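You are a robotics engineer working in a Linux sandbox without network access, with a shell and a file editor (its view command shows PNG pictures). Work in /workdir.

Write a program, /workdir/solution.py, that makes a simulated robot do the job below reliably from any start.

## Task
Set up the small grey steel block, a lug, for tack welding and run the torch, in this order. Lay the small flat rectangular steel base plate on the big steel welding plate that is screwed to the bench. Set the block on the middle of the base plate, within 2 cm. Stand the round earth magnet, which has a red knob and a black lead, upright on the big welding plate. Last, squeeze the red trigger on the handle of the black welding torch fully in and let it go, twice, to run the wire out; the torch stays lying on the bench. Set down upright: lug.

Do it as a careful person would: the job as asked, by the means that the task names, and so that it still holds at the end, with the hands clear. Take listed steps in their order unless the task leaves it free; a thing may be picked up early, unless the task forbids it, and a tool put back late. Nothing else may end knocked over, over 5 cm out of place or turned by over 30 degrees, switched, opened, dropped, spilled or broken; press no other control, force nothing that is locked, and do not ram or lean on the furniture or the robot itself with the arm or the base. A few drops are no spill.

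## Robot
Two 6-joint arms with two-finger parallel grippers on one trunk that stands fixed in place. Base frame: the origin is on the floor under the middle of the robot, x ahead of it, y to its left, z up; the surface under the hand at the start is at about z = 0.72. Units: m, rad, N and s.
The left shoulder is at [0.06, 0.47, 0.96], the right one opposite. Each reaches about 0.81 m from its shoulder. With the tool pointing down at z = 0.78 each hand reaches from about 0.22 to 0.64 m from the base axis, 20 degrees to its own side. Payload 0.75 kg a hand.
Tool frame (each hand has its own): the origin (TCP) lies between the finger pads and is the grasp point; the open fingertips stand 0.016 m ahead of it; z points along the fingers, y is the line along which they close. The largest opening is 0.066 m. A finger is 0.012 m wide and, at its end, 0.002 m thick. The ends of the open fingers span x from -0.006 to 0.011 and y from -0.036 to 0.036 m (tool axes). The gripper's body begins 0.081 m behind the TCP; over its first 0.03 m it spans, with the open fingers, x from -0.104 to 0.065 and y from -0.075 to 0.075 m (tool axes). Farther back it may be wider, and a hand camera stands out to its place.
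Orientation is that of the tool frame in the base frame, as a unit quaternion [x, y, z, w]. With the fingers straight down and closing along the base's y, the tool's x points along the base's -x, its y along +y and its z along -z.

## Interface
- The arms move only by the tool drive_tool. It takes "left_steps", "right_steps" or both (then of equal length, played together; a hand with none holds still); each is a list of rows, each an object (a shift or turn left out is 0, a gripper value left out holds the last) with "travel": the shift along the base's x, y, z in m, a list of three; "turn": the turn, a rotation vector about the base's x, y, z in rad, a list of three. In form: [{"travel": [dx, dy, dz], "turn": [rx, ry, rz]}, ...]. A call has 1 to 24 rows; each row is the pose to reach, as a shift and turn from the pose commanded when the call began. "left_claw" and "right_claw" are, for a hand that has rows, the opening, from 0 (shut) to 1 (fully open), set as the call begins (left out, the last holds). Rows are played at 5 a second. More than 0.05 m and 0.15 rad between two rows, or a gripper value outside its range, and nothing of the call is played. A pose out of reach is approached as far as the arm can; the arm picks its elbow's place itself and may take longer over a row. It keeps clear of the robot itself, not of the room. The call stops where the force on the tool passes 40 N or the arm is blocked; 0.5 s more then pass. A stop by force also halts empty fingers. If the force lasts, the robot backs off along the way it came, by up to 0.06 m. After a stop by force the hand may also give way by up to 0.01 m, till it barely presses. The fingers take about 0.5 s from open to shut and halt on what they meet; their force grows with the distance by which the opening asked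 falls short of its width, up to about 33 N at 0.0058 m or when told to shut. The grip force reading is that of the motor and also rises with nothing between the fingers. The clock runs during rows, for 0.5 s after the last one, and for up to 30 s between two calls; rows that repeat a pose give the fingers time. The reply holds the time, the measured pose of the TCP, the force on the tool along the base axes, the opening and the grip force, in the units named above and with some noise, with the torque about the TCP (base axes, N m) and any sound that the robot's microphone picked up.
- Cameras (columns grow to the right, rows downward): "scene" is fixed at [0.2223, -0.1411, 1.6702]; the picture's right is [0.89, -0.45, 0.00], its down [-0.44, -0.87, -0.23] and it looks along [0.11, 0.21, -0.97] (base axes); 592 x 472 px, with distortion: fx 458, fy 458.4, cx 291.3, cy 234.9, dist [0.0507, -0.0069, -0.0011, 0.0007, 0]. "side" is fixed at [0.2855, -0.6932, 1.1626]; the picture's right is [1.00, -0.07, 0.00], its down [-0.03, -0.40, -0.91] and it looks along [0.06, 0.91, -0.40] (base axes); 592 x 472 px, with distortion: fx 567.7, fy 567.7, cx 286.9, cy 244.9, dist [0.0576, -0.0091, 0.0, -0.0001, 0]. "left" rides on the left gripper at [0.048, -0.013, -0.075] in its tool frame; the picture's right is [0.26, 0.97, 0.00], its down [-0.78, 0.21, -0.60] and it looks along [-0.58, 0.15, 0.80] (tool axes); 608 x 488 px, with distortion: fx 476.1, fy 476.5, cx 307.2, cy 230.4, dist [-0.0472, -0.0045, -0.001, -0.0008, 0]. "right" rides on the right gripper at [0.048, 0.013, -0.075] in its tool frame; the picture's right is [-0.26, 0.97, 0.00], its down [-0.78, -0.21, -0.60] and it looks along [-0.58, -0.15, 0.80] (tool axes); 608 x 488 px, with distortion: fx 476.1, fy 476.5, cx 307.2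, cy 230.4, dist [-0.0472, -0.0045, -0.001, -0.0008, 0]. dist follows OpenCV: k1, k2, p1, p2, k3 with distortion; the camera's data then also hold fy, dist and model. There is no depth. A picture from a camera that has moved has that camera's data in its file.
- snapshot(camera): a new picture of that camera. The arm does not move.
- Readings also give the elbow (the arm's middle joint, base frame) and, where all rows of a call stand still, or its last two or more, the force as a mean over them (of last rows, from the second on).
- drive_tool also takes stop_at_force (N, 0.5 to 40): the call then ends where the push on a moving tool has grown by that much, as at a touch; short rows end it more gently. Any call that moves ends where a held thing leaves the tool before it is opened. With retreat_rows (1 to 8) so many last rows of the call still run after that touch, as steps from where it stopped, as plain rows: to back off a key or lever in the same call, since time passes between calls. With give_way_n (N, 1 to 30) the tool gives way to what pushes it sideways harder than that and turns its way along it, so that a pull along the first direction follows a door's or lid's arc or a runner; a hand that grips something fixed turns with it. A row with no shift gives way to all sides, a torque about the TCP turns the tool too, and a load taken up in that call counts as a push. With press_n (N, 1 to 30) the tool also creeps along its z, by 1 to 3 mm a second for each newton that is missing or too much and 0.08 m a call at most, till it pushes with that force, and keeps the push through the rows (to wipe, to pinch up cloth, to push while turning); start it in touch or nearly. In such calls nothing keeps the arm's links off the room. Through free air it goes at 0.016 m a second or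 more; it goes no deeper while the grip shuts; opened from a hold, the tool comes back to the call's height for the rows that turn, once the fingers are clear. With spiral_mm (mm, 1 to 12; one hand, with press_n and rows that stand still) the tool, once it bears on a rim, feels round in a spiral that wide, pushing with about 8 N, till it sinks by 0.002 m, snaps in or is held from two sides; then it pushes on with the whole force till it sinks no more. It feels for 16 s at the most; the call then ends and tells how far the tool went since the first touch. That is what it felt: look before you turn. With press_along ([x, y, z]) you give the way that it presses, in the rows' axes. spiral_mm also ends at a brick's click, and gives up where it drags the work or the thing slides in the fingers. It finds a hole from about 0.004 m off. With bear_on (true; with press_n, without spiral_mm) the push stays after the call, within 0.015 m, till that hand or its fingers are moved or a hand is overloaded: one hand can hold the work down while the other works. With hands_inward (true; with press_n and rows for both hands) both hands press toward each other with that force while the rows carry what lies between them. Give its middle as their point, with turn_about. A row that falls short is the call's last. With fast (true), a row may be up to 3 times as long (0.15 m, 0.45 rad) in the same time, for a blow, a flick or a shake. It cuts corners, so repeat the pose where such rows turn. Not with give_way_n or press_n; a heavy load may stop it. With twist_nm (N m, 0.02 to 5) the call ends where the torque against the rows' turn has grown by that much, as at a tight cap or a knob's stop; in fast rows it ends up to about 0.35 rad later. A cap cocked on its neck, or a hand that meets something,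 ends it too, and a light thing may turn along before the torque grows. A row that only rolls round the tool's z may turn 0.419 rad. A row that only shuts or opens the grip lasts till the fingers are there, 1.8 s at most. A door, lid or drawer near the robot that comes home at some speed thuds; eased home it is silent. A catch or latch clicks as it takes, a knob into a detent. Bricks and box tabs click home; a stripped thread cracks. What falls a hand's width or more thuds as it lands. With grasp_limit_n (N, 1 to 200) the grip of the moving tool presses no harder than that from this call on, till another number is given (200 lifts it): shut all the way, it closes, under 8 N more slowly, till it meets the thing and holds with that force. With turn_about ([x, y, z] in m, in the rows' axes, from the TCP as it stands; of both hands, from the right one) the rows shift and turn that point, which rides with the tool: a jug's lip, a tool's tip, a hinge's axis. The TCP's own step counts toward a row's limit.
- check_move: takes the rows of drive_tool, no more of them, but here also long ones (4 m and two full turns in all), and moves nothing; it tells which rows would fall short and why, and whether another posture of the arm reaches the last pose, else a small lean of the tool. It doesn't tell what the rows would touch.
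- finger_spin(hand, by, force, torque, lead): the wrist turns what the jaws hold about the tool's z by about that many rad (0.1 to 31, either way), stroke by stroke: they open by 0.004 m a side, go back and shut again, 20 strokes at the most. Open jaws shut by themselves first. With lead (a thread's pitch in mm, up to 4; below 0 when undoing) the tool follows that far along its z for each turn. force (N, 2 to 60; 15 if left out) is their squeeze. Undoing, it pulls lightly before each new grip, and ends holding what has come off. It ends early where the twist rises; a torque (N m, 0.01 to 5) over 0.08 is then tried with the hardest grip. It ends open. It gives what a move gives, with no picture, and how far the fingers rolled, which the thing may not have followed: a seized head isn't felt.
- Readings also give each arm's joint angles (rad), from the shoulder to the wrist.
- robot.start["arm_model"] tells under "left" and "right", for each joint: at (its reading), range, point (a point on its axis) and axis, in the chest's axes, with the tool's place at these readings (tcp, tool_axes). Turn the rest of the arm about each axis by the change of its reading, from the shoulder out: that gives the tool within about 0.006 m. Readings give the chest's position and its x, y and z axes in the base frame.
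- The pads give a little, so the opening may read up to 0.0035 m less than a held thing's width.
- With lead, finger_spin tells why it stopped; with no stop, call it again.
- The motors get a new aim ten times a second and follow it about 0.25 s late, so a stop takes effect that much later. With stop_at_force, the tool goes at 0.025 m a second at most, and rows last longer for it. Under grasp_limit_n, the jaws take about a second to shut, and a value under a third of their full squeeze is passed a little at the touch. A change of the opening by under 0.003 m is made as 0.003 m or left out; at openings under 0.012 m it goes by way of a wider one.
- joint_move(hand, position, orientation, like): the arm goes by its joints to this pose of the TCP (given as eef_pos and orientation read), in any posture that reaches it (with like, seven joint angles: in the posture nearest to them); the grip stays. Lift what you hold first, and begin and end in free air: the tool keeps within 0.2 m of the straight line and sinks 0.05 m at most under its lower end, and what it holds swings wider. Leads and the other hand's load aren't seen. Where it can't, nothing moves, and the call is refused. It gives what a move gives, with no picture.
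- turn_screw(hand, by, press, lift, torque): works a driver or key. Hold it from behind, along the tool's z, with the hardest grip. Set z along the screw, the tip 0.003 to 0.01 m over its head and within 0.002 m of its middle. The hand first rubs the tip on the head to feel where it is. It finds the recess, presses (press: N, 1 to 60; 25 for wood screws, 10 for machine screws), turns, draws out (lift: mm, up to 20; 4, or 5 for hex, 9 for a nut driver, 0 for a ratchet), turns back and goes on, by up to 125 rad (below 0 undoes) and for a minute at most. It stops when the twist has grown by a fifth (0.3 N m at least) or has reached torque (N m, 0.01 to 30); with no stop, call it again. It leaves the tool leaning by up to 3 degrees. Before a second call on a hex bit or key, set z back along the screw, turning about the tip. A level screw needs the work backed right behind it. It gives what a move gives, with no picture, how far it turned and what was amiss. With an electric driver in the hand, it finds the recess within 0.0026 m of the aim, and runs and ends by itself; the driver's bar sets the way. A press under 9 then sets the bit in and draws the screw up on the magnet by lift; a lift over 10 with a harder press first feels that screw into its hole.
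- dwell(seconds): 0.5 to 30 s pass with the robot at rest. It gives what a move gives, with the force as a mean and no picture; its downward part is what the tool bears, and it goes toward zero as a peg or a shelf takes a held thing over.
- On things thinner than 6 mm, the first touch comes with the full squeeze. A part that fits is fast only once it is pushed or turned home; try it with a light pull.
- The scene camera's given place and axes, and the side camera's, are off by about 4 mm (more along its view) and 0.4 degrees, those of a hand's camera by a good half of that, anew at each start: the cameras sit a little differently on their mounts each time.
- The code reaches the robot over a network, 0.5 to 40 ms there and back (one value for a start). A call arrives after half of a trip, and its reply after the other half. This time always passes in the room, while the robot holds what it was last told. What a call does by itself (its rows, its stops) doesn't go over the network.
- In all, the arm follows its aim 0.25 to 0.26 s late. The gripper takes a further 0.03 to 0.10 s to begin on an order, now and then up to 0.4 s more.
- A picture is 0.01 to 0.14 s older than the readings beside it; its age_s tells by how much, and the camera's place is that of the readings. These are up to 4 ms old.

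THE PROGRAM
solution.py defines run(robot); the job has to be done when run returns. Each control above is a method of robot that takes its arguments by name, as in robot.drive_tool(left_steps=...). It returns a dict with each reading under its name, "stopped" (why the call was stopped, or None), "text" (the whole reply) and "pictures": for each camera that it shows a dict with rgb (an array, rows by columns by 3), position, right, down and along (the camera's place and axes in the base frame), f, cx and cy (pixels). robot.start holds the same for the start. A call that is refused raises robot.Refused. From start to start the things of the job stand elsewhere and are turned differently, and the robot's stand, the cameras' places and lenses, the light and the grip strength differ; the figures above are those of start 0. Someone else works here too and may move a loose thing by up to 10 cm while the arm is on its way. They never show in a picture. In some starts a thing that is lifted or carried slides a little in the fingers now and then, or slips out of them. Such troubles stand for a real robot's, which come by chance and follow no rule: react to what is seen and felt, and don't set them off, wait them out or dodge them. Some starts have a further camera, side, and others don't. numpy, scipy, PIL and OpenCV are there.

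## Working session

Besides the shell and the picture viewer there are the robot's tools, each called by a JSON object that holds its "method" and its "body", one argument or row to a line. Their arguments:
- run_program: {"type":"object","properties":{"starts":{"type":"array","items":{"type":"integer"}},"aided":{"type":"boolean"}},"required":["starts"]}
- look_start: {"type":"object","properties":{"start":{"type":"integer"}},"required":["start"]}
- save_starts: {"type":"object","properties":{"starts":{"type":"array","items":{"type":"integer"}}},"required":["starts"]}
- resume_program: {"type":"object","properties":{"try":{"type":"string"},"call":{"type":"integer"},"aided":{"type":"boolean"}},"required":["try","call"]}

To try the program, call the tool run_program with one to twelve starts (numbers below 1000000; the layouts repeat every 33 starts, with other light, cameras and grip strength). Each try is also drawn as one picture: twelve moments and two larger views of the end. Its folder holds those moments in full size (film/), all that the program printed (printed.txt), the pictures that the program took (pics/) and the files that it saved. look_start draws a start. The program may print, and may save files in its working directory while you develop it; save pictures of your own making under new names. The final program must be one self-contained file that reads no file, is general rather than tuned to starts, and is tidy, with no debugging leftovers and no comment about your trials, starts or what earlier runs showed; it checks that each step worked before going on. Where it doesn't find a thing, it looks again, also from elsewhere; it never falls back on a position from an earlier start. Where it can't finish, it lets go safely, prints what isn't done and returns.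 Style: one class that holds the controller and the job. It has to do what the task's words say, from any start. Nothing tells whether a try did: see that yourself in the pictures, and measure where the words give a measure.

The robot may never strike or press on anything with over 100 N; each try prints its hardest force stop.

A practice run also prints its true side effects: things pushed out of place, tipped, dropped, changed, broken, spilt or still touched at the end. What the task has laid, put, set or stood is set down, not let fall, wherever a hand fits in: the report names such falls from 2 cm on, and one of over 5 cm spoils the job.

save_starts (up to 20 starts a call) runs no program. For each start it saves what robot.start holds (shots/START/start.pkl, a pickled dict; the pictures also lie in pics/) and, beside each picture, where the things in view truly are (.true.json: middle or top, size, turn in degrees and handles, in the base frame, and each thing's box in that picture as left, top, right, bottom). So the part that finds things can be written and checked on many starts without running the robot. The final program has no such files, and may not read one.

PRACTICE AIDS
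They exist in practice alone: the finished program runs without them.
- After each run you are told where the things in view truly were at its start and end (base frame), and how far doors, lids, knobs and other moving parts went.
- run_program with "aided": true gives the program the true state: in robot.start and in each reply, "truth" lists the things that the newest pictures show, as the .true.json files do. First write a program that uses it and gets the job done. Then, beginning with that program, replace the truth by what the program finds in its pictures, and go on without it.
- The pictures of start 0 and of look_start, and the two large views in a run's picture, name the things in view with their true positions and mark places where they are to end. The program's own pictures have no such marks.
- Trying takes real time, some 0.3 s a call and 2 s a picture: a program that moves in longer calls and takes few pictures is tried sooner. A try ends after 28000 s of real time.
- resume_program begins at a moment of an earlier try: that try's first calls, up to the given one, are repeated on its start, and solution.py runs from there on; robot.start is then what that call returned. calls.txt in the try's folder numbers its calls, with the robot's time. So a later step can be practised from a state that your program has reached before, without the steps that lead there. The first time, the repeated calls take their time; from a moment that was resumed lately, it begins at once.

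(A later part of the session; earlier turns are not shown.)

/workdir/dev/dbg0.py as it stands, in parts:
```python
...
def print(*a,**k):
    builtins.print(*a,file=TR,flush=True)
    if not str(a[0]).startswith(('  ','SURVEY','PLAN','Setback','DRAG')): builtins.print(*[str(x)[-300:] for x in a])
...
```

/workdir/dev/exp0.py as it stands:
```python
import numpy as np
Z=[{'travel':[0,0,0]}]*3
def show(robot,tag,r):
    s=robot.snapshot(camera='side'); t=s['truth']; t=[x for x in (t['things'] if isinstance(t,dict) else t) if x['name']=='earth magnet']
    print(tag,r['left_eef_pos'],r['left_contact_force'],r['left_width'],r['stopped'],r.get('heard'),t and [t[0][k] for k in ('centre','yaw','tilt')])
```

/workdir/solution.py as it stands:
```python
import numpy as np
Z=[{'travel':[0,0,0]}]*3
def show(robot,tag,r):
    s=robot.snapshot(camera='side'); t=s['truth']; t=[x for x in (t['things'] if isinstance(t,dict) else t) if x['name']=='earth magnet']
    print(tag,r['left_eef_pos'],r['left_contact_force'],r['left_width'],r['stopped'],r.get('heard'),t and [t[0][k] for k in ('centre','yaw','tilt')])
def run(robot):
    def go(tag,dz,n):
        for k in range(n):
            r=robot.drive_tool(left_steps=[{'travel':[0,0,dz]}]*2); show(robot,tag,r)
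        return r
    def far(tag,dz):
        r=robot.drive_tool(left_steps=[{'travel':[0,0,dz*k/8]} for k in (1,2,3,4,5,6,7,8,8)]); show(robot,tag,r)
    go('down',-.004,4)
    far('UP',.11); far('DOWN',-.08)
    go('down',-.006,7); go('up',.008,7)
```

{"method": "resume_program", "body": {
  "try": "047_start247",
  "call": 286,
  "aided": true
}}

```text
start 247: the program ran to its end; ended at 985 s after 40 calls; force stops 0; side effects: earth magnet is still touched; picture: runs/053_start247/film.png
truly, at the start (base frame, m): steel base plate middle [0.286, 0.053, 0.724], turned -86.0 degrees; welding plate top [0.65, 0.24, 0.732], turned -90.0 degrees; steel lug middle [0.427, 0.246, 0.735], turned 153.0 degrees; steel base plate top top [0.286, 0.053, 0.728], turned -86.0 degrees; earth magnet middle [0.624, -0.145, 0.743], turned -90.0 degrees; torch trigger middle [0.544, -0.207, 0.735], slid to -0.0 (shut 0.0, open 0.005); welding torch middle [0.535, -0.186, 0.735], turned -90.0 degrees; bench grinder start button middle [0.672, -0.249, 0.765], slid to -0.0 (shut 0.0, open 0.005); drive wheel middle [0.75, -0.165, 0.85], turned to 0.0 degrees (shut 0.0, open 360.0); bench grinder stop button middle [0.672, -0.293, 0.765], slid to -0.0 (shut 0.0, open 0.005); earth lead middle [0.646, -0.345, 0.74]
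truly, at the end (base frame, m): steel base plate middle [0.598, 0.335, 0.736], turned -40.0 degrees; welding plate top [0.65, 0.24, 0.732], turned -90.0 degrees; steel lug middle [0.601, 0.338, 0.755], turned 160.0 degrees; steel base plate top top [0.598, 0.335, 0.74], turned -40.0 degrees; earth magnet middle [0.558, 0.134, 0.756], turned -57.0 degrees; torch trigger middle [0.541, -0.208, 0.735], slid to -0.0 (shut 0.0, open 0.005); angle iron offcut middle [0.875, 0.15, 0.735], turned -96.0 degrees; pliers middle [0.652, 0.477, 0.728], turned 5.0 degrees; welding torch middle [0.532, -0.188, 0.735], turned -88.0 degrees; drive wheel middle [0.75, -0.165, 0.85], turned to 0.0 degrees (shut 0.0, open 360.0); earth lead middle [0.619, -0.224, 0.744]; quench pot middle [0.885, -0.075, 0.773], turned -90.0 degrees; bench grinder start button middle [0.672, -0.249, 0.765], slid to -0.0 (shut 0.0, open 0.005); wire brush middle [0.635, 0.565, 0.74], turned 0.0 degrees
truly, parts that move: torch trigger slides from 0 (shut) to 5 (open) mm: -0 at the start, -0 to -0 on the way, -0 at the end; bench grinder start button slides from 0 (shut) to 5 (open) mm: -0 at the start, -0 to -0 on the way, -0 at the end; drive wheel turns from 0 (shut) to 360 (open) degrees: 0 at the start, 0 to 0 on the way, 0 at the end; bench grinder stop button slides from 0 (shut) to 5 (open) mm: -0 at the start, -0 to -0 on the way, -0 at the end
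down [0.559, 0.1421, 0.7708] [-10.8, 4.0, 8.9] 0.0313 None None [[0.564, 0.133, 0.757], -57.0, 6]
down [0.5607, 0.1407, 0.7706] [-11.3, 4.5, 11.0] 0.0313 None None [[0.566, 0.131, 0.757], -57.0, 5]
down [0.5629, 0.1401, 0.7684] [-12.1, 2.3, 10.5] 0.0313 None None [[0.569, 0.129, 0.755], -56.0, 1]
down [0.5631, 0.1397, 0.7682] [-15.2, 6.3, 15.4] 0.0313 None None [[0.57, 0.128, 0.755], -56.0, 0]
UP [0.5523, 0.1448, 0.8309] [-1.3, -3.4, -12.7] 0.0313 None None [[0.558, 0.135, 0.817], -57.0, 5]
DOWN [0.5592, 0.1426, 0.7843] [5.2, -3.4, 1.6] 0.0313 None None [[0.565, 0.132, 0.771], -57.0, 3]
down [0.5587, 0.1426, 0.7787] [0.9, -2.6, 1.6] 0.0313 None None [[0.565, 0.132, 0.765], -57.0, 3]
down [0.5581, 0.1426, 0.7727] [3.9, -4.4, 2.3] 0.0313 None None [[0.565, 0.132, 0.759], -57.0, 3]
down [0.5584, 0.1425, 0.7693] [-2.1, -1.3, 5.7] 0.0313 None None [[0.564, 0.132, 0.756], -57.0, 2]
down [0.5598, 0.1413, 0.769] [-14.0, 5.4, 11.6] 0.0313 None None [[0.566, 0.131, 0.756], -57.0, 2]
down [0.5617, 0.1399, 0.7687] [-10.8, 3.5, 13.1] 0.0313 None None [[0.568, 0.129, 0.755], -57.0, 1]
down [0.5632, 0.1394, 0.7682] [-12.7, 4.6, 16.8] 0.0313 None None [[0.569, 0.128, 0.755], -56.0, 0]
down [0.5659, 0.1378, 0.7677] [-16.5, 6.4, 19.7] 0.0313 None None [[0.572, 0.127, 0.755], -56.0, 0]
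up [0.5659, 0.1377, 0.7678] [5.5, -3.3, 10.6] 0.0313 None None [[0.572, 0.127, 0.755], -56.0, 0]
up [0.5654, 0.138, 0.7679] [12.7, -8.7, 4.5] 0.0313 None None [[0.572, 0.127, 0.755], -56.0, 0]
up [0.5631, 0.1396, 0.7681] [9.0, -7.5, 0.9] 0.0313 None None [[0.57, 0.129, 0.755], -57.0, 0]
up [0.5611, 0.1407, 0.7685] [11.2, -8.7, -3.7] 0.0313 None None [[0.567, 0.13, 0.755], -57.0, 1]
up [0.5581, 0.1419, 0.7689] [15.4, -10.9, -6.8] 0.0313 None None [[0.564, 0.131, 0.756], -57.0, 1]
up [0.5556, 0.1432, 0.7695] [17.0, -11.7, -9.8] 0.0313 None None [[0.562, 0.133, 0.756], -57.0, 2]
up [0.5529, 0.1446, 0.7701] [16.6, -12.4, -13.7] 0.0313 None None [[0.558, 0.134, 0.756], -57.0, 3]
```

```bash
cd /workdir; cp runs/046_start247/solution.py solution.py; grep -n "WELDING_PLATE\b" dev/p1.py | head -5; ls runs/047_start247/pics | head -60; ls runs/047_start247/film; sed -n 1,60p dev/p1.py
```

```text
19:WELDING_PLATE = (0.40, 0.30, 0.012)
26:PLATE_Z = BENCH_Z + WELDING_PLATE[2]
276_left.json
276_left.png
277_right.json
277_right.png
278_scene.json
278_scene.png
281_scene.json
281_scene.png
285_left.json
285_left.png
286_left.json
286_left.png
300_left.json
300_left.png
308_left.json
308_left.png
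311_left.json
311_left.png
314_scene.json
314_scene.png
315_side.json
315_side.png
318_scene.json
318_scene.png
319_side.json
319_side.png
322_scene.json
322_scene.png
323_side.json
323_side.png
326_scene.json
326_scene.png
327_side.json
327_side.png
329_scene.json
329_scene.png
330_side.json
330_side.png
333_scene.json
333_scene.png
334_side.json
334_side.png
336_scene.json
336_scene.png
337_side.json
337_side.png
339_scene.json
339_scene.png
340_side.json
340_side.png
343_scene.json
343_scene.png
344_side.json
344_side.png
00_0s.png
01_42s.png
02_99s.png
03_146s.png
04_245s.png
05_351s.png
06_558s.png
07_789s.png
08_899s.png
09_940s.png
10_963s.png
11_995s.png
"""Set up a lug for tack welding and run the torch, with a two-armed robot.

The scene camera gives the rough places of things; the hand cameras guide every grasp.
A hand's pose is written (x, y, z, yaw, lean): yaw turns the hand about the vertical, and
lean tips the fingers forward about the line along which they close.
"""
import contextlib
import itertools
from types import SimpleNamespace

import cv2
import numpy as np
from scipy.spatial.transform import Rotation

BENCH_Z = 0.72
UP = np.array([0.0, 0.0, 1.0])

# Sizes of the things (length, width, height).
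WELDING_PLATE = (0.40, 0.30, 0.012)
BASE_PLATE = (0.10, 0.06, 0.008)
LUG = (0.04, 0.02, 0.03)
LUG_FALLEN = ((0.04, 0.03, 0.02), (0.03, 0.02, 0.04))   # on its side, and on its end
LUGS = (LUG, *LUG_FALLEN)
MAGNET = (0.05, 0.05, 0.046)
TORCH_HANDLE = (0.055, 0.042, 0.03)   # the part of the handle that bears the trigger
PLATE_Z = BENCH_Z + WELDING_PLATE[2]

# The gripper, in the tool frame.
OPENING = 0.066
FINGER_OUTLINE = np.array([[0.0165, 0.0481, -0.020], [0.0091, 0.0331, 0.016],
                           [-0.0013, 0.0330, 0.016], [-0.0133, 0.0361, -0.020]])
FINGER_ROOT = np.array([[0.027, 0.063, -0.05], [0.027, 0.037, -0.05], [-0.024, 0.037, -0.05]])


# ---------------------------------------------------------------- geometry

def about(axis, angle):
    """Rotation matrices about the x (0), y (1) or z (2) axis; angle may be an array."""
    angle = np.asarray(angle, float)
    i, j = (axis + 1) % 3, (axis + 2) % 3
    out = np.zeros(angle.shape + (3, 3))
    out[..., axis, axis] = 1
    out[..., i, i] = out[..., j, j] = np.cos(angle)
    out[..., j, i] = np.sin(angle)
    out[..., i, j] = -np.sin(angle)
    return out


def rotation(vector):
    return Rotation.from_rotvec(vector).as_matrix()


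def wrap(angle, period=2 * np.pi):
    return (angle + period / 2) % period - period / 2


def thing_at(xy, z, yaw, size):
    """A thing whose foot has its middle at (xy, z) and whose length points along yaw."""
    return SimpleNamespace(foot=np.array([xy[0], xy[1], z], float), yaw=float(yaw), size=size)
```

```bash
cd /workdir; cat > /tmp/v.py <<'E'
import cv2, numpy as np
d='runs/047_start247/pics/'
a=cv2.imread(d+'278_scene.png'); b=cv2.imread(d+'340_side.png'); c=cv2.imread(d+'300_left.png'); e=cv2.imread(d+'285_left.png')
a=cv2.resize(a[0:236,150:446],None,fx=2,fy=2,interpolation=cv2.INTER_CUBIC)
b=cv2.resize(b[100:336,296:592],None,fx=2,fy=2,interpolation=cv2.INTER_CUBIC)
top=np.hstack([a,b]); bot=np.hstack([cv2.resize(c,(592,472)),cv2.resize(e,(592,472))])
cv2.imwrite('/tmp/m.png',np.vstack([top,bot]))
E
python /tmp/v.py
```

```text
(no output)
```

View /tmp/m.png

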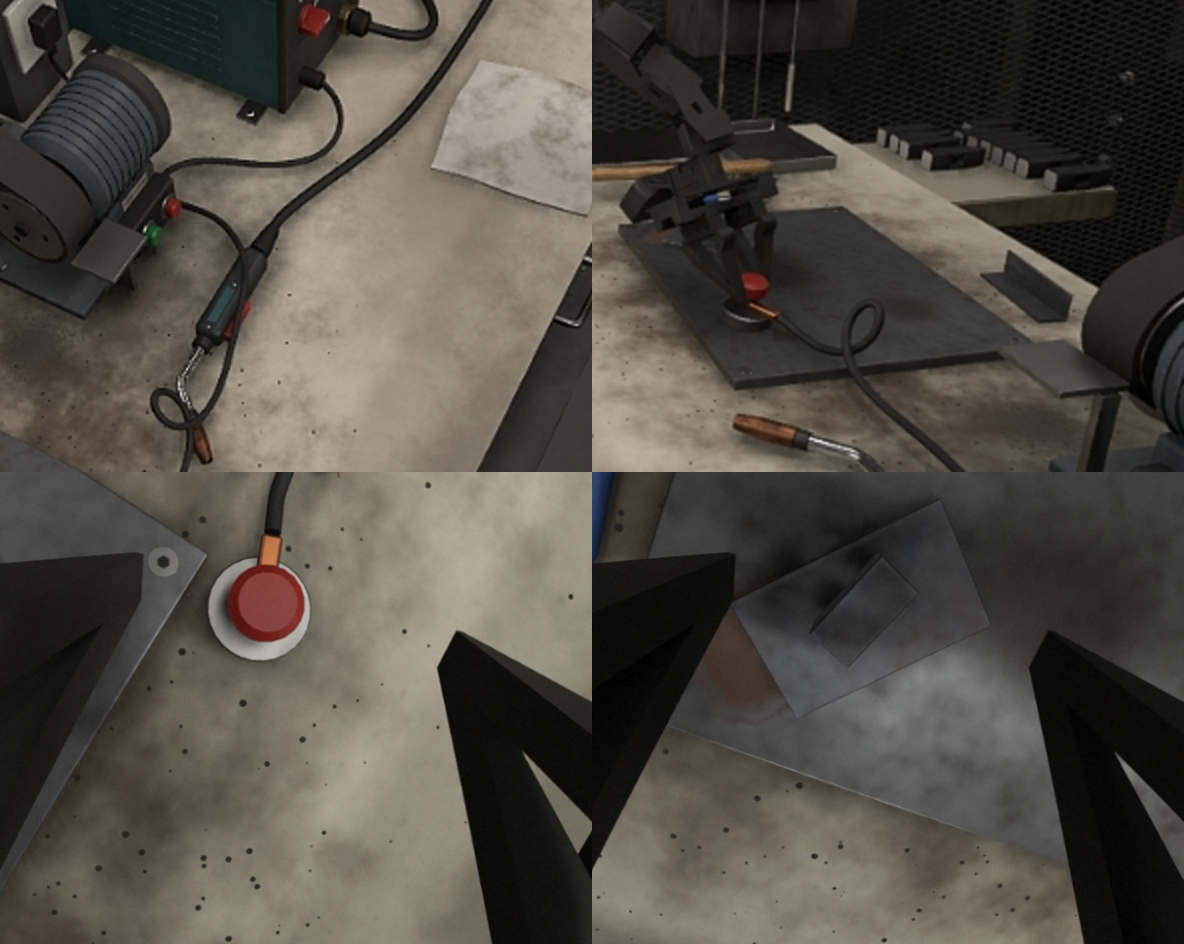

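```bash
cd /workdir; cat dev/exp0.py > solution.py; cat >> solution.py <<'E'
def truth(robot):
    s=robot.snapshot(camera='side'); t=s['truth']; t=[x for x in (t['things'] if isinstance(t,dict) else t) if x['name']=='earth magnet']
    return t[0]
def run(robot):
    def mv(d,n=2,turn=(0,0,0)):
        return robot.drive_tool(left_steps=[{'travel':[x*min(k+1,n-1)/(n-1) for x in d],'turn':[x*min(k+1,n-1)/(n-1) for x in turn]} for k in range(n)])
    def test():
        for k in range(12):
            z=robot.drive_tool(left_steps=Z)['left_eef_pos'][2] if k==0 else r['left_eef_pos'][2]
            r=mv([0,0,-.006])
            if r['left_eef_pos'][2]<.771 and z-r['left_eef_pos'][2]<.001 and r['left_contact_force'][2]>13: break
        show(robot,' flat',r)
        for k in range(9):
            r=mv([0,0,.008])
            if r['stopped'] or r['left_eef_pos'][2]>.776: break
        show(robot,' pulled %d'%k,r)
        return r['left_eef_pos'][2]<.773
    print(truth(robot))
    if test(): return
    for d in ([0,.012,0],[0,.015,0],[0,.02,0]):
        show(robot,'moved',mv([d[0],d[1],.006],4))
        if test(): return
E
```

```text
(no output)
```

{"method": "resume_program", "body": {
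  "try": "047_start247",
  "call": 286,
  "aided": true
}}

```text
start 247: the program ran to its end; ended at 1028 s after 79 calls; force stops 0; side effects: earth magnet is still touched; picture: runs/054_start247/film.png
truly, at the start (base frame, m): steel base plate middle [0.286, 0.053, 0.724], turned -86.0 degrees; welding plate top [0.65, 0.24, 0.732], turned -90.0 degrees; steel lug middle [0.427, 0.246, 0.735], turned 153.0 degrees; steel base plate top top [0.286, 0.053, 0.728], turned -86.0 degrees; earth magnet middle [0.624, -0.145, 0.743], turned -90.0 degrees; torch trigger middle [0.544, -0.207, 0.735], slid to -0.0 (shut 0.0, open 0.005); welding torch middle [0.535, -0.186, 0.735], turned -90.0 degrees; bench grinder start button middle [0.672, -0.249, 0.765], slid to -0.0 (shut 0.0, open 0.005); drive wheel middle [0.75, -0.165, 0.85], turned to 0.0 degrees (shut 0.0, open 360.0); bench grinder stop button middle [0.672, -0.293, 0.765], slid to -0.0 (shut 0.0, open 0.005); earth lead middle [0.646, -0.345, 0.74]
truly, at the end (base frame, m): steel base plate middle [0.598, 0.335, 0.736], turned -40.0 degrees; welding plate top [0.65, 0.24, 0.732], turned -90.0 degrees; steel lug middle [0.601, 0.338, 0.755], turned 160.0 degrees; steel base plate top top [0.598, 0.335, 0.74], turned -40.0 degrees; earth magnet middle [0.559, 0.183, 0.765], turned -57.0 degrees; torch trigger middle [0.541, -0.208, 0.735], slid to -0.0 (shut 0.0, open 0.005); pliers middle [0.652, 0.477, 0.728], turned 5.0 degrees; angle iron offcut middle [0.875, 0.15, 0.735], turned -96.0 degrees; earth lead middle [0.605, -0.174, 0.749]; wire brush middle [0.635, 0.565, 0.74], turned 0.0 degrees; drive wheel middle [0.75, -0.165, 0.85], turned to 0.0 degrees (shut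 0.0, open 360.0); welding torch middle [0.532, -0.188, 0.735], turned -88.0 degrees; quench pot middle [0.885, -0.075, 0.773], turned -90.0 degrees
truly, parts that move: torch trigger slides from 0 (shut) to 5 (open) mm: -0 at the start, -0 to -0 on the way, -0 at the end; bench grinder start button slides from 0 (shut) to 5 (open) mm: -0 at the start, -0 to -0 on the way, -0 at the end; drive wheel turns from 0 (shut) to 360 (open) degrees: 0 at the start, 0 to 0 on the way, 0 at the end; bench grinder stop button slides from 0 (shut) to 5 (open) mm: -0 at the start, -0 to -0 on the way, -0 at the end
{'name': 'earth magnet', 'centre': [0.564, 0.133, 0.757], 'size': [0.059, 0.05, 0.046], 'yaw': -57.0, 'tilt': 6, 'foot_top_z': [0.731, 0.783]}
 flat [0.5635, 0.1393, 0.7679] [-13.8, 5.6, 16.4] 0.0313 None None [[0.57, 0.129, 0.755], -56.0, 0]
 pulled 6 [0.5506, 0.1459, 0.778] [5.8, -7.1, -12.6] 0.0313 None None [[0.556, 0.136, 0.764], -57.0, 3]
moved [0.5522, 0.1553, 0.7871] [18.9, -14.6, -12.2] 0.0313 None None [[0.558, 0.146, 0.773], -57.0, 3]
 flat [0.562, 0.1516, 0.7686] [-8.1, 1.6, 13.6] 0.0313 None None [[0.568, 0.141, 0.755], -56.0, 0]
 pulled 6 [0.5512, 0.1575, 0.78] [6.5, -5.9, -13.3] 0.0313 None None [[0.557, 0.148, 0.766], -57.0, 3]
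moved [0.5538, 0.1726, 0.7878] [19.5, -11.2, -12.1] 0.0313 None None [[0.559, 0.163, 0.773], -56.0, 3]
 flat [0.5617, 0.1681, 0.7684] [-14.8, 5.6, 15.9] 0.0313 None None [[0.567, 0.158, 0.755], -56.0, 0]
 pulled 6 [0.5522, 0.1734, 0.7821] [10.0, -6.2, -12.1] 0.0313 None None [[0.557, 0.164, 0.768], -56.0, 3]
moved [0.554, 0.1906, 0.7918] [18.4, -11.0, -12.3] 0.0313 None None [[0.559, 0.182, 0.778], -56.0, 3]
 flat [0.5612, 0.1884, 0.769] [-13.8, 4.5, 13.5] 0.0313 None None [[0.567, 0.179, 0.755], -56.0, 0]
 pulled 5 [0.5533, 0.1922, 0.7797] [17.3, -8.6, -13.3] 0.0313 None None [[0.559, 0.183, 0.765], -57.0, 3]
```

```bash
cd /workdir; cat dev/exp0.py > solution.py; cat >> solution.py <<'E'
def truth(robot):
    s=robot.snapshot(camera='side'); t=s['truth']; t=[x for x in (t['things'] if isinstance(t,dict) else t) if x['name']=='earth magnet']
    return t[0]
def run(robot):
    def mv(d,n=2,turn=(0,0,0)):
        return robot.drive_tool(left_steps=[{'travel':[x*min(k+1,n-1)/(n-1) for x in d],'turn':[x*min(k+1,n-1)/(n-1) for x in turn]} for k in range(n)])
    def test():
        for k in range(12):
            z=robot.drive_tool(left_steps=Z)['left_eef_pos'][2] if k==0 else r['left_eef_pos'][2]
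            r=mv([0,0,-.006]); show(robot,'  dn',r)
            if r['left_eef_pos'][2]<.773 and z-r['left_eef_pos'][2]<.001 and r['left_contact_force'][2]>8: break
        for k in range(9):
            r=mv([0,0,.008])
            if r['stopped'] or r['left_eef_pos'][2]>.778: break
        show(robot,' pulled %d'%k,r)
        return r['left_eef_pos'][2]<.773
    show(robot,'up',mv([0,0,.04],6))
    a=np.radians(210); A=np.array([np.cos(a),np.sin(a),0]); B=np.array([-np.sin(a),np.cos(a),0])
    for ax in (A,B):
        t0=truth(robot)['tilt']; s=1
        for k in range(6):
            r=mv([0,0,0],3,ax*s*.03); t=truth(robot); print('turn',ax.round(2)*s,t['tilt'],t['foot_top_z'],r['left_orientation'])
            if t['tilt']==0: break
            if t['tilt']>t0:
                if s<0 or k>0:
                    mv([0,0,0],3,-ax*s*.03); break
                s=-1
            t0=t['tilt']
        if truth(robot)['tilt']==0: break
    print(truth(robot))
    test()
E
```

```text
(no output)
```

{"method": "resume_program", "body": {
  "try": "047_start247",
  "call": 286,
  "aided": true
}}

```text
start 247: the program ran to its end; ended at 990 s after 48 calls; force stops 0; side effects: earth magnet is still touched; picture: runs/055_start247/film.png
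truly, at the start (base frame, m): steel base plate middle [0.286, 0.053, 0.724], turned -86.0 degrees; welding plate top [0.65, 0.24, 0.732], turned -90.0 degrees; steel lug middle [0.427, 0.246, 0.735], turned 153.0 degrees; steel base plate top top [0.286, 0.053, 0.728], turned -86.0 degrees; earth magnet middle [0.624, -0.145, 0.743], turned -90.0 degrees; torch trigger middle [0.544, -0.207, 0.735], slid to -0.0 (shut 0.0, open 0.005); welding torch middle [0.535, -0.186, 0.735], turned -90.0 degrees; bench grinder start button middle [0.672, -0.249, 0.765], slid to -0.0 (shut 0.0, open 0.005); drive wheel middle [0.75, -0.165, 0.85], turned to 0.0 degrees (shut 0.0, open 360.0); bench grinder stop button middle [0.672, -0.293, 0.765], slid to -0.0 (shut 0.0, open 0.005); earth lead middle [0.646, -0.345, 0.74]
truly, at the end (base frame, m): steel base plate middle [0.598, 0.335, 0.736], turned -40.0 degrees; welding plate top [0.65, 0.24, 0.732], turned -90.0 degrees; steel lug middle [0.601, 0.338, 0.755], turned 160.0 degrees; steel base plate top top [0.598, 0.335, 0.74], turned -40.0 degrees; earth magnet middle [0.558, 0.135, 0.769], turned -58.0 degrees; torch trigger middle [0.541, -0.208, 0.735], slid to -0.0 (shut 0.0, open 0.005); angle iron offcut middle [0.875, 0.15, 0.735], turned -96.0 degrees; pliers middle [0.652, 0.477, 0.728], turned 5.0 degrees; welding torch middle [0.532, -0.188, 0.735], turned -88.0 degrees; drive wheel middle [0.75, -0.165, 0.85], turned to 0.0 degrees (shut 0.0, open 360.0); earth lead middle [0.619, -0.224, 0.749]; quench pot middle [0.885, -0.075, 0.773], turned -90.0 degrees; bench grinder start button middle [0.672, -0.249, 0.765], slid to -0.0 (shut 0.0, open 0.005); wire brush middle [0.635, 0.565, 0.74], turned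 0.0 degrees
truly, parts that move: torch trigger slides from 0 (shut) to 5 (open) mm: -0 at the start, -0 to -0 on the way, -0 at the end; bench grinder start button slides from 0 (shut) to 5 (open) mm: -0 at the start, -0 to -0 on the way, -0 at the end; drive wheel turns from 0 (shut) to 360 (open) degrees: 0 at the start, 0 to 0 on the way, 0 at the end; bench grinder stop button slides from 0 (shut) to 5 (open) mm: -0 at the start, -0 to -0 on the way, -0 at the end
up [0.5494, 0.1449, 0.7782] [0.9, -3.7, -12.9] 0.0313 None None [[0.554, 0.137, 0.765], -57.0, 5]
turn [-0.87 -0.5   0.  ] 4 [0.742, 0.793] [0.841, -0.475, 0.208, 0.155]
turn [-0.87 -0.5   0.  ] 4 [0.742, 0.793] [0.836, -0.476, 0.22, 0.163]
turn [-0.87 -0.5   0.  ] 4 [0.743, 0.794] [0.832, -0.474, 0.232, 0.172]
turn [-0.87 -0.5   0.  ] 3 [0.744, 0.795] [0.828, -0.473, 0.243, 0.178]
turn [-0.87 -0.5   0.  ] 3 [0.745, 0.795] [0.825, -0.467, 0.255, 0.189]
turn [-0.87 -0.5   0.  ] 2 [0.746, 0.795] [0.82, -0.466, 0.27, 0.194]
turn [ 0.5  -0.87  0.  ] 1 [0.746, 0.794] [0.819, -0.467, 0.279, 0.181]
turn [ 0.5  -0.87  0.  ] 3 [0.745, 0.795] [0.816, -0.475, 0.283, 0.169]
{'name': 'earth magnet', 'centre': [0.557, 0.134, 0.771], 'size': [0.059, 0.05, 0.046], 'yaw': -58.0, 'tilt': 2, 'foot_top_z': [0.748, 0.795]}
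  dn [0.5518, 0.1429, 0.7855] [6.6, -7.7, -8.5] 0.0313 None None [[0.558, 0.134, 0.773], -58.0, 1]
  dn [0.5529, 0.1425, 0.7863] [-5.0, -1.3, -1.6] 0.0313 None None [[0.559, 0.133, 0.774], -58.0, 1]
  dn [0.5554, 0.1417, 0.7883] [0.5, -2.6, -0.5] 0.0313 None None [[0.562, 0.132, 0.776], -58.0, 2]
  dn [0.5558, 0.1416, 0.784] [-4.0, -1.1, 2.8] 0.0313 None None [[0.562, 0.132, 0.772], -58.0, 2]
  dn [0.5553, 0.1421, 0.7771] [-10.0, 2.0, 3.2] 0.0313 None None [[0.562, 0.133, 0.765], -58.0, 2]
  dn [0.5548, 0.1424, 0.7701] [-14.0, 3.8, 4.8] 0.0313 None None [[0.561, 0.133, 0.758], -58.0, 2]
  dn [0.556, 0.1414, 0.7679] [-13.2, 2.4, 6.2] 0.0313 None None [[0.563, 0.132, 0.756], -58.0, 2]
  dn [0.5579, 0.14, 0.7672] [-13.0, 3.2, 10.4] 0.0313 None None [[0.564, 0.13, 0.755], -58.0, 1]
 pulled 5 [0.5523, 0.1446, 0.7819] [14.8, -10.3, -14.9] 0.0313 None None [[0.558, 0.135, 0.769], -58.0, 2]
```

```bash
cd /workdir; sed -n '268,281p' runs/047_start247/calls.txt; cat dev/exp0.py > solution.py; cat >> solution.py <<'E'
def truth(robot):
    s=robot.snapshot(camera='side'); t=s['truth']; t=[x for x in (t['things'] if isinstance(t,dict) else t) if x['name']=='earth magnet']
    return t[0]
def run(robot):
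    def mv(d,n=2,turn=(0,0,0)):
        return robot.drive_tool(left_steps=[{'travel':[x*min(k+1,n-1)/(n-1) for x in d],'turn':[x*min(k+1,n-1)/(n-1) for x in turn]} for k in range(n)])
    def test():
        for k in range(16):
            z=robot.drive_tool(left_steps=Z)['left_eef_pos'][2] if k==0 else r['left_eef_pos'][2]
            r=mv([0,0,-.006]); show(robot,'  dn',r)
            if r['left_eef_pos'][2]<.773 and z-r['left_eef_pos'][2]<.001 and r['left_contact_force'][2]>8: break
        for k in range(7):
            r=mv([0,0,.008])
            if r['stopped'] or r['left_eef_pos'][2]>.778: break
        show(robot,' pulled %d'%k,r)
        return r['left_eef_pos'][2]<.773
    print(truth(robot))
    a=np.radians(210); A=np.array([np.cos(a),np.sin(a),0]); B=np.array([-np.sin(a),np.cos(a),0])
    for k in range(5):
        show(robot,'turn',mv([0,0,0],3,A*.06))
        if truth(robot)['tilt']<=1: break
    test()
E
```

```text
268 934.1 s snapshot
269 939.4 s drive_tool
270 940.4 s drive_tool
271 940.4 s snapshot
272 940.4 s snapshot
273 945.8 s drive_tool
274 950.3 s drive_tool
275 950.4 s snapshot
276 950.4 s snapshot
277 953.5 s drive_tool
278 953.6 s snapshot
279 953.6 s snapshot
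280 959.0 s drive_tool
281 959.9 s drive_tool
```

{"method": "resume_program", "body": {
  "try": "047_start247",
  "call": 277,
  "aided": true
}}

```text
start 247: the program ran to its end; ended at 969 s after 27 calls; force stops 0; side effects: earth magnet is still touched; picture: runs/056_start247/film.png
truly, at the start (base frame, m): steel base plate middle [0.286, 0.053, 0.724], turned -86.0 degrees; welding plate top [0.65, 0.24, 0.732], turned -90.0 degrees; steel lug middle [0.427, 0.246, 0.735], turned 153.0 degrees; steel base plate top top [0.286, 0.053, 0.728], turned -86.0 degrees; earth magnet middle [0.624, -0.145, 0.743], turned -90.0 degrees; torch trigger middle [0.544, -0.207, 0.735], slid to -0.0 (shut 0.0, open 0.005); welding torch middle [0.535, -0.186, 0.735], turned -90.0 degrees; bench grinder start button middle [0.672, -0.249, 0.765], slid to -0.0 (shut 0.0, open 0.005); drive wheel middle [0.75, -0.165, 0.85], turned to 0.0 degrees (shut 0.0, open 360.0); bench grinder stop button middle [0.672, -0.293, 0.765], slid to -0.0 (shut 0.0, open 0.005); earth lead middle [0.646, -0.345, 0.74]
truly, at the end (base frame, m): steel base plate middle [0.598, 0.335, 0.736], turned -40.0 degrees; welding plate top [0.65, 0.24, 0.732], turned -90.0 degrees; steel lug middle [0.601, 0.338, 0.755], turned 160.0 degrees; steel base plate top top [0.598, 0.335, 0.74], turned -40.0 degrees; earth magnet middle [0.56, 0.135, 0.769], turned -58.0 degrees; torch trigger middle [0.541, -0.208, 0.735], slid to -0.0 (shut 0.0, open 0.005); angle iron offcut middle [0.875, 0.15, 0.735], turned -96.0 degrees; pliers middle [0.652, 0.477, 0.728], turned 5.0 degrees; welding torch middle [0.532, -0.188, 0.735], turned -88.0 degrees; drive wheel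 middle [0.75, -0.165, 0.85], turned to 0.0 degrees (shut 0.0, open 360.0); earth lead middle [0.619, -0.224, 0.749]; quench pot middle [0.885, -0.075, 0.773], turned -90.0 degrees; bench grinder start button middle [0.672, -0.249, 0.765], slid to -0.0 (shut 0.0, open 0.005); wire brush middle [0.635, 0.565, 0.74], turned 0.0 degrees
truly, parts that move: torch trigger slides from 0 (shut) to 5 (open) mm: -0 at the start, -0 to -0 on the way, -0 at the end; bench grinder start button slides from 0 (shut) to 5 (open) mm: -0 at the start, -0 to -0 on the way, -0 at the end; drive wheel turns from 0 (shut) to 360 (open) degrees: 0 at the start, 0 to 0 on the way, 0 at the end; bench grinder stop button slides from 0 (shut) to 5 (open) mm: -0 at the start, -0 to -0 on the way, -0 at the end
{'name': 'earth magnet', 'centre': [0.567, 0.132, 0.783], 'size': [0.059, 0.05, 0.046], 'yaw': -57.0, 'tilt': 5, 'foot_top_z': [0.757, 0.808]}
turn [0.5596, 0.1418, 0.7898] [7.8, -6.9, -1.8] 0.0313 None None [[0.565, 0.132, 0.777], -57.0, 3]
turn [0.5561, 0.1434, 0.7819] [3.7, -4.8, -5.0] 0.0313 None None [[0.563, 0.133, 0.769], -57.0, 1]
  dn [0.5573, 0.1429, 0.7826] [-1.8, -2.0, -0.6] 0.0313 None None [[0.564, 0.133, 0.77], -57.0, 1]
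  dn [0.5584, 0.1424, 0.7803] [-8.0, 2.0, 3.0] 0.0313 None None [[0.565, 0.132, 0.768], -57.0, 1]
  dn [0.5575, 0.1427, 0.7734] [-10.8, 2.4, 3.0] 0.0313 None None [[0.564, 0.132, 0.761], -57.0, 1]
  dn [0.5579, 0.1427, 0.7684] [-13.3, 4.1, 5.2] 0.0313 None None [[0.564, 0.132, 0.755], -57.0, 1]
  dn [0.56, 0.1419, 0.7679] [-11.0, 2.3, 7.5] 0.0313 None None [[0.567, 0.131, 0.755], -57.0, 1]
  dn [0.5614, 0.1407, 0.7677] [-11.0, 2.5, 9.7] 0.0313 None None [[0.568, 0.13, 0.755], -57.0, 0]
 pulled 5 [0.554, 0.1449, 0.782] [16.9, -12.7, -13.4] 0.0313 None None [[0.56, 0.135, 0.769], -58.0, 3]
```

```bash
cd /workdir; cp runs/046_start247/solution.py solution.py; ls -d runs/*_start16 runs/*_start49 runs/*_start82 runs/*_start214 runs/*_start115 runs/*_start148 runs/*_start181 2>/dev/null; for d in runs/*_start16 runs/*_start49 runs/*_start82 runs/*_start214; do echo "== $d"; cat $d/printed.txt | head; wc -l $d/calls.txt; [ -f $d/trace.txt ] && grep -E "PLAN earth|SURVEY #[0-9]+ earth" $d/trace.txt | cut -c1-130; done; ls runs/046_start247/pics | tr '\n' ' '
```

```text
runs/007_start16
runs/008_start16
runs/011_start16
runs/012_start16
runs/029_start49
runs/034_start82
runs/041_start214
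== runs/007_start16
Trying again: the right hand stopped in row 4 (right hand): the force on the tool passed its limit at 40 N (the readings are from after the stop); the commanded pose is now the measured one.
Trying again: the right hand stopped in row 3 (right hand): the force on the tool passed its limit at 40 N (the readings are from after the stop); the commanded pose is now the measured one.
Trying again: the right hand stopped in row 4 (right hand): the force on the tool passed its limit at 40 N (the readings are from after the stop); the commanded pose is now the measured one.
Trying again: the right hand stopped in row 3 (right hand): the force on the tool passed its limit at 40 N (the readings are from after the stop); the commanded pose is now the measured one.
Trying again: the right hand stopped in row 3 (right hand): the force on the tool passed its limit at 40 N (the readings are from after the stop); the commanded pose is now the measured one.
Trying again: the right hand stopped in row 3 (right hand): the force on the tool passed its limit at 40 N (the readings are from after the stop); the commanded pose is now the measured one.
Trying again: the right hand stopped in row 3 (right hand): the force on the tool passed its limit at 40 N (the readings are from after the stop); the commanded pose is now the measured one.
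real 569
248 runs/007_start16/calls.txt
PLAN earth magnet right cost 4.1 turn 90 lean 40 goal (370.0,-20.0,720) -90.0
PLAN earth magnet right cost 4.2 turn 100 lean 40 goal (370.0,-20.0,720) -90.0
PLAN earth magnet right cost 4.2 turn 100 lean 40 goal (370.0,-20.0,720) -90.0
PLAN earth magnet right cost 4.2 turn 100 lean 40 goal (370.0,-20.0,720) -90.0
PLAN earth magnet right cost 4.3 turn 100 lean 40 goal (370.0,-20.0,720) -90.0
PLAN earth magnet right cost 4.3 turn 100 lean 40 goal (370.0,-20.0,720) -90.0
PLAN earth magnet right cost 4.4 turn 100 lean 40 goal (370.0,-20.0,720) -90.0
PLAN earth magnet right cost 4.4 turn 100 lean 40 goal (370.0,-20.0,720) -90.0
== runs/008_start16
[0, 0, 0] [0.6188, -0.1247, 0.7998] [-9.7, -7.2, -1.2] [0.1, -0.08, -0.01] [0.681, 0.984, 0.0, 1.004, -0.675, 0.726, 1.096] None
[0, 0, 0.01] [0.6174, -0.1259, 0.7991] [-9.4, -6.6, -5.5] [0.16, -0.28, 0.09] [0.681, 0.984, 0.0, 1.002, -0.667, 0.742, 1.082] None
[0, 0, 0.01] [0.6159, -0.1269, 0.7999] [-8.2, -4.8, -8.4] [0.16, -0.25, 0.09] [0.681, 0.984, 0.0, 0.995, -0.651, 0.759, 1.061] None
[-0.008, 0.004, 0] [0.6103, -0.1233, 0.7971] [21.0, 17.5, -11.3] [0.15, -0.05, 0.0] [0.693, 0.983, 0.0, 1.007, -0.661, 0.759, 1.077] None
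[-0.008, 0.004, 0] [0.6012, -0.1223, 0.7967] [20.0, 17.2, -10.8] [-0.11, 0.19, -0.25] [0.705, 0.96, 0.0, 1.054, -0.686, 0.752, 1.115] None
[-0.008, 0.004, 0] [0.5938, -0.1181, 0.7972] [20.0, 17.5, -11.9] [-0.14, 0.17, -0.24] [0.721, 0.948, 0.0, 1.077, -0.7, 0.752, 1.14] None
[-0.008, 0.004, 0] [0.5857, -0.1147, 0.7978] [19.4, 16.7, -12.5] [-0.12, 0.19, -0.18] [0.735, 0.932, 0.0, 1.107, -0.716, 0.75, 1.169] None
[-0.008, 0.004, 0] [0.5782, -0.1113, 0.7987] [19.1, 17.1, -11.8] [-0.13, 0.16, -0.22] [0.749, 0.918, 0.0, 1.134, -0.728, 0.747, 1.196] None
82 runs/008_start16/calls.txt
== runs/011_start16
Setback: the right hand stopped in row 3 (right hand): the force on the tool passed its limit at 40 N (the readings are from after the stop); the commanded pose is now the measured one.
Setback: the right hand stopped in row 4 (right hand): the force on the tool passed its limit at 40 N (the readings are from after the stop); the commanded pose is now the measured one.
Setback: the fingers shut to 0.0376 m.
Setback: the right hand stopped in row 3 (right hand): the force on the tool passed its limit at 40 N (the readings are from after the stop); the commanded pose is now the measured one.
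Setback: the right hand stopped in row 2 (right hand): the force on the tool passed its limit at 40 N (the readings are from after the stop); the commanded pose is now the measured one.
Setback: the right hand stopped in row 6 (right hand): the force on the tool passed its limit at 40 N (the readings are from after the stop); the commanded pose is now the measured one.
Setback: the right hand stopped in row 8 (right hand): the force on the tool passed its limit at 40 N (the readings are from after the stop); the commanded pose is now the measured one.
Setback: the right hand stopped in row 3 (right hand): the force on the tool passed its limit at 40 N (the readings are from after the stop); the commanded pose is now the measured one.
Setback: the right hand stopped in row 6 (right hand): the force on the tool passed its limit at 40 N (the readings are from after the stop); the commanded pose is now the measured one.
Setback: the right hand stopped in row 4 (right hand): the force on the tool passed its limit at 40 N (the readings are from after the stop); the commanded pose is now the measured one.
295 runs/011_start16/calls.txt
SURVEY #3 earth magnet  (626.6,-145.6,720) 0.0 0.96/0.00 []
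SURVEY #23 earth magnet  (626.6,-145.6,720) 0.0 0.96/0.00 []
SURVEY #47 earth magnet  (626.6,-145.6,720) 0.0 0.96/0.00 []
PLAN earth magnet right cost 7.3 turn 10 lean 40 goal (370.0,-20.0,720) 0.0
SURVEY #75 earth magnet  (636.4,-135.4,720) 0.0 0.97/0.00 []
PLAN earth magnet right cost 7.7 turn 0 lean 40 goal (370.0,-20.0,720) 0.0
SURVEY #102 earth magnet  (659.8,-135.8,720) 0.0 0.98/0.00 []
PLAN earth magnet right cost 9.2 turn 0 lean 50 goal (370.0,-20.0,720) 10.0
SURVEY #122 earth magnet  (660.0,-128.5,720) 0.0 0.95/0.00 []
PLAN earth magnet right cost 10.7 turn 0 lean 50 goal (370.0,-20.0,720) 10.0
SURVEY #162 earth magnet  (645.1,-97.5,720) 0.0 0.94/0.00 []
PLAN earth magnet right cost 9.3 turn 10 lean 50 goal (370.0,-20.0,720) 0.0
SURVEY #192 earth magnet  (650.3,-100.8,720) 0.0 0.97/0.00 []
PLAN earth magnet right cost 9.4 turn 10 lean 50 goal (400.0,10.0,720) 10.0
SURVEY #224 earth magnet  (660.5,-102.7,720) 0.0 0.99/0.00 []
PLAN earth magnet right cost 10.5 turn 10 lean 50 goal (370.0,40.0,720) 10.0
SURVEY #254 earth magnet  (663.2,-94.4,720) 0.0 0.97/0.00 []
SURVEY #261 earth magnet  (662.9,-94.4,720) 0.0 0.98/0.00 []
SURVEY #268 earth magnet  (663.0,-95.3,720) 0.0 0.97/0.00 []
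SURVEY #275 earth magnet  (663.0,-95.3,720) 0.0 0.97/0.00 []
SURVEY #282 earth magnet  (662.9,-94.6,720) 0.0 0.99/0.00 []
SURVEY #289 earth magnet  (662.9,-94.4,720) 0.0 0.98/0.00 []
== runs/012_start16
Setback: the right hand stopped in row 5 (right hand): the force on the tool passed its limit at 40 N (the readings are from after the stop); the commanded pose is now the measured one.
Setback: the right hand stopped in row 4 (right hand): the held thing left the tool; the commanded pose is now the measured one.
The job is done.
real 1131 calls 180 clock 487.9
180 runs/012_start16/calls.txt
SURVEY #4 earth magnet  (626.6,-145.6,720) 0.0 0.96/0.00 []
SURVEY #27 earth magnet  (626.6,-145.6,720) 0.0 0.96/0.00 []
SURVEY #52 earth magnet  (626.6,-145.6,720) 0.0 0.96/0.00 []
PLAN earth magnet right cost 8.1 turn 10 lean 40 goal (370.0,10.0,720) 0.0
SURVEY #84 earth magnet  (596.4,-122.5,720) 0.0 0.96/0.00 []
PLAN earth magnet right cost 8.5 turn 10 lean 40 goal (340.0,-20.0,720) 0.0
SURVEY #116 earth magnet  (376.0,-83.0,720) 0.0 0.92/0.00 []
PLAN earth magnet left cost 2.0 turn 300 lean 30 goal (561.8,164.7,732) 0.0
SURVEY #150 earth magnet  (568.7,159.1,732) 0.0 0.90/0.00 []
SURVEY #174 earth magnet  (569.4,159.1,732) 0.0 0.88/0.00 []
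== runs/029_start49
The job is done.
real 920 calls 223 clock 768.2
223 runs/029_start49/calls.txt
SURVEY #6 earth magnet  (622.7,-139.2,720) 0.0 0.92/0.00 []
SURVEY #37 earth magnet  (622.7,-139.2,720) 0.0 0.92/0.00 []
SURVEY #64 earth magnet  (622.7,-139.2,720) 0.0 0.92/0.00 []
PLAN earth magnet right cost 11.8 turn 10 lean 40 goal (460.0,40.0,720) 20.0
SURVEY #102 earth magnet  (613.6,-185.0,720) 0.0 1.02/0.00 []
PLAN earth magnet right cost 11.1 turn 0 lean 40 goal (460.0,40.0,720) 30.0
SURVEY #146 earth magnet  (480.8,-9.5,720) 0.0 0.89/0.00 []
PLAN earth magnet left cost 2.2 turn 150 lean -30 goal (558.3,141.2,732) 20.0
SURVEY #186 earth magnet  (557.2,141.5,732) 0.0 0.95/0.00 []
SURVEY #215 earth magnet  (556.5,142.1,732) 0.0 0.92/0.00 []
== runs/034_start82
The job is done.
real 1016 calls 229 clock 799.9
229 runs/034_start82/calls.txt
SURVEY #3 earth magnet  (628.3,-134.6,720) 0.0 0.98/0.00 []
SURVEY #18 earth magnet  (628.4,-134.5,720) 0.0 0.97/0.00 []
SURVEY #46 earth magnet  (628.4,-134.5,720) 0.0 0.97/0.00 []
SURVEY #58 earth magnet  (628.3,-134.6,720) 0.0 0.97/0.00 []
SURVEY #87 earth magnet  (628.3,-134.6,720) 0.0 0.97/0.00 []
PLAN earth magnet right cost 12.8 turn 10 lean 40 goal (460.0,40.0,720) 20.0
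SURVEY #136 earth magnet  (512.9,-4.1,720) 0.0 0.87/0.00 []
PLAN earth magnet left cost 3.5 turn 280 lean 50 goal (564.0,114.2,732) 10.0
SURVEY #187 earth magnet  (576.7,114.6,732) 0.0 0.90/0.00 []
SURVEY #221 earth magnet  (576.7,114.6,732) 0.0 0.90/0.00 []
== runs/041_start214
Setback: the left hand stopped in row 10 (left hand): the held thing left the tool; the commanded pose is now the measured one.
Setback: the hand does not see the thing as it was.
Setback: the left hand stopped in row 6 (left hand): the held thing left the tool; the commanded pose is now the measured one.
Setback: the left hand stopped in row 7 (left hand): the held thing left the tool; the commanded pose is now the measured one.
Setback: no hand can get at the base plate.
The job is done.
312 runs/041_start214/calls.txt
000_left.json 000_left.png 000_right.json 000_right.png 000_scene.json 000_scene.png 000_side.json 000_side.png 011_scene.json 011_scene.png 015_left.json 015_left.png 017_left.json 017_left.png 020_left.json 020_left.png 051_scene.json 051_scene.png 055_left.json 055_left.png 057_left.json 057_left.png 060_left.json 060_left.png 089_scene.json 089_scene.png 094_left.json 094_left.png 095_left.json 095_left.png 105_right.json 105_right.png 111_right.json 111_right.png 115_right.json 115_right.png 128_scene.json 128_scene.png 132_left.json 132_left.png 133_left.json 133_left.png 143_right.json 143_right.png 149_right.json 149_right.png 152_right.json 152_right.png 179_scene.json 179_scene.png 183_left.json 183_left.png 184_left.json 184_left.png 190_left.json 190_left.png 197_left.json 197_left.png 199_left.json 199_left.png 224_scene.json 224_scene.png 228_left.json 228_left.png 229_left.json 229_left.png 238_right.json 238_right.png 244_right.json 244_right.png 247_right.json 247_right.png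 273_scene.json 273_scene.png 276_left.json 276_left.png 277_left.json 277_left.png 286_left.json 286_left.png 291_left.json 291_left.png 293_left.json 293_left.png 317_scene.json 317_scene.png 321_left.json 321_left.png 322_left.json 322_left.png 325_scene.json 325_scene.png 329_left.json 329_left.png 330_left.json 330_left.png 334_scene.json 334_scene.png 337_left.json 337_left.png 338_left.json 338_left.png 341_scene.json 341_scene.png 344_left.json 344_left.png 345_left.json 345_left.png 348_scene.json 348_scene.png 352_left.json 352_left.png 353_left.json 353_left.png 357_scene.json 357_scene.png 360_left.json 360_left.png 361_left.json 361_left.png 364_scene.json 364_scene.png 368_left.json 368_left.png 369_left.json 369_left.png 373_scene.json 373_scene.png 376_left.json 376_left.png 377_left.json 377_left.png 380_scene.json 380_scene.png 384_left.json 384_left.png 385_left.json 385_left.png 389_scene.json 389_scene.png 392_left.json 392_left.png 393_left.json 393_left.png 396_scene.json 396_scene.png 400_left.json 400_left.png 401_left.json 401_left.png 404_scene.json 404_scene.png 408_left.json 408_left.png 409_left.json 409_left.png 413_scene.json 413_scene.png 417_left.json 417_left.png 418_left.json 418_left.png 
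```

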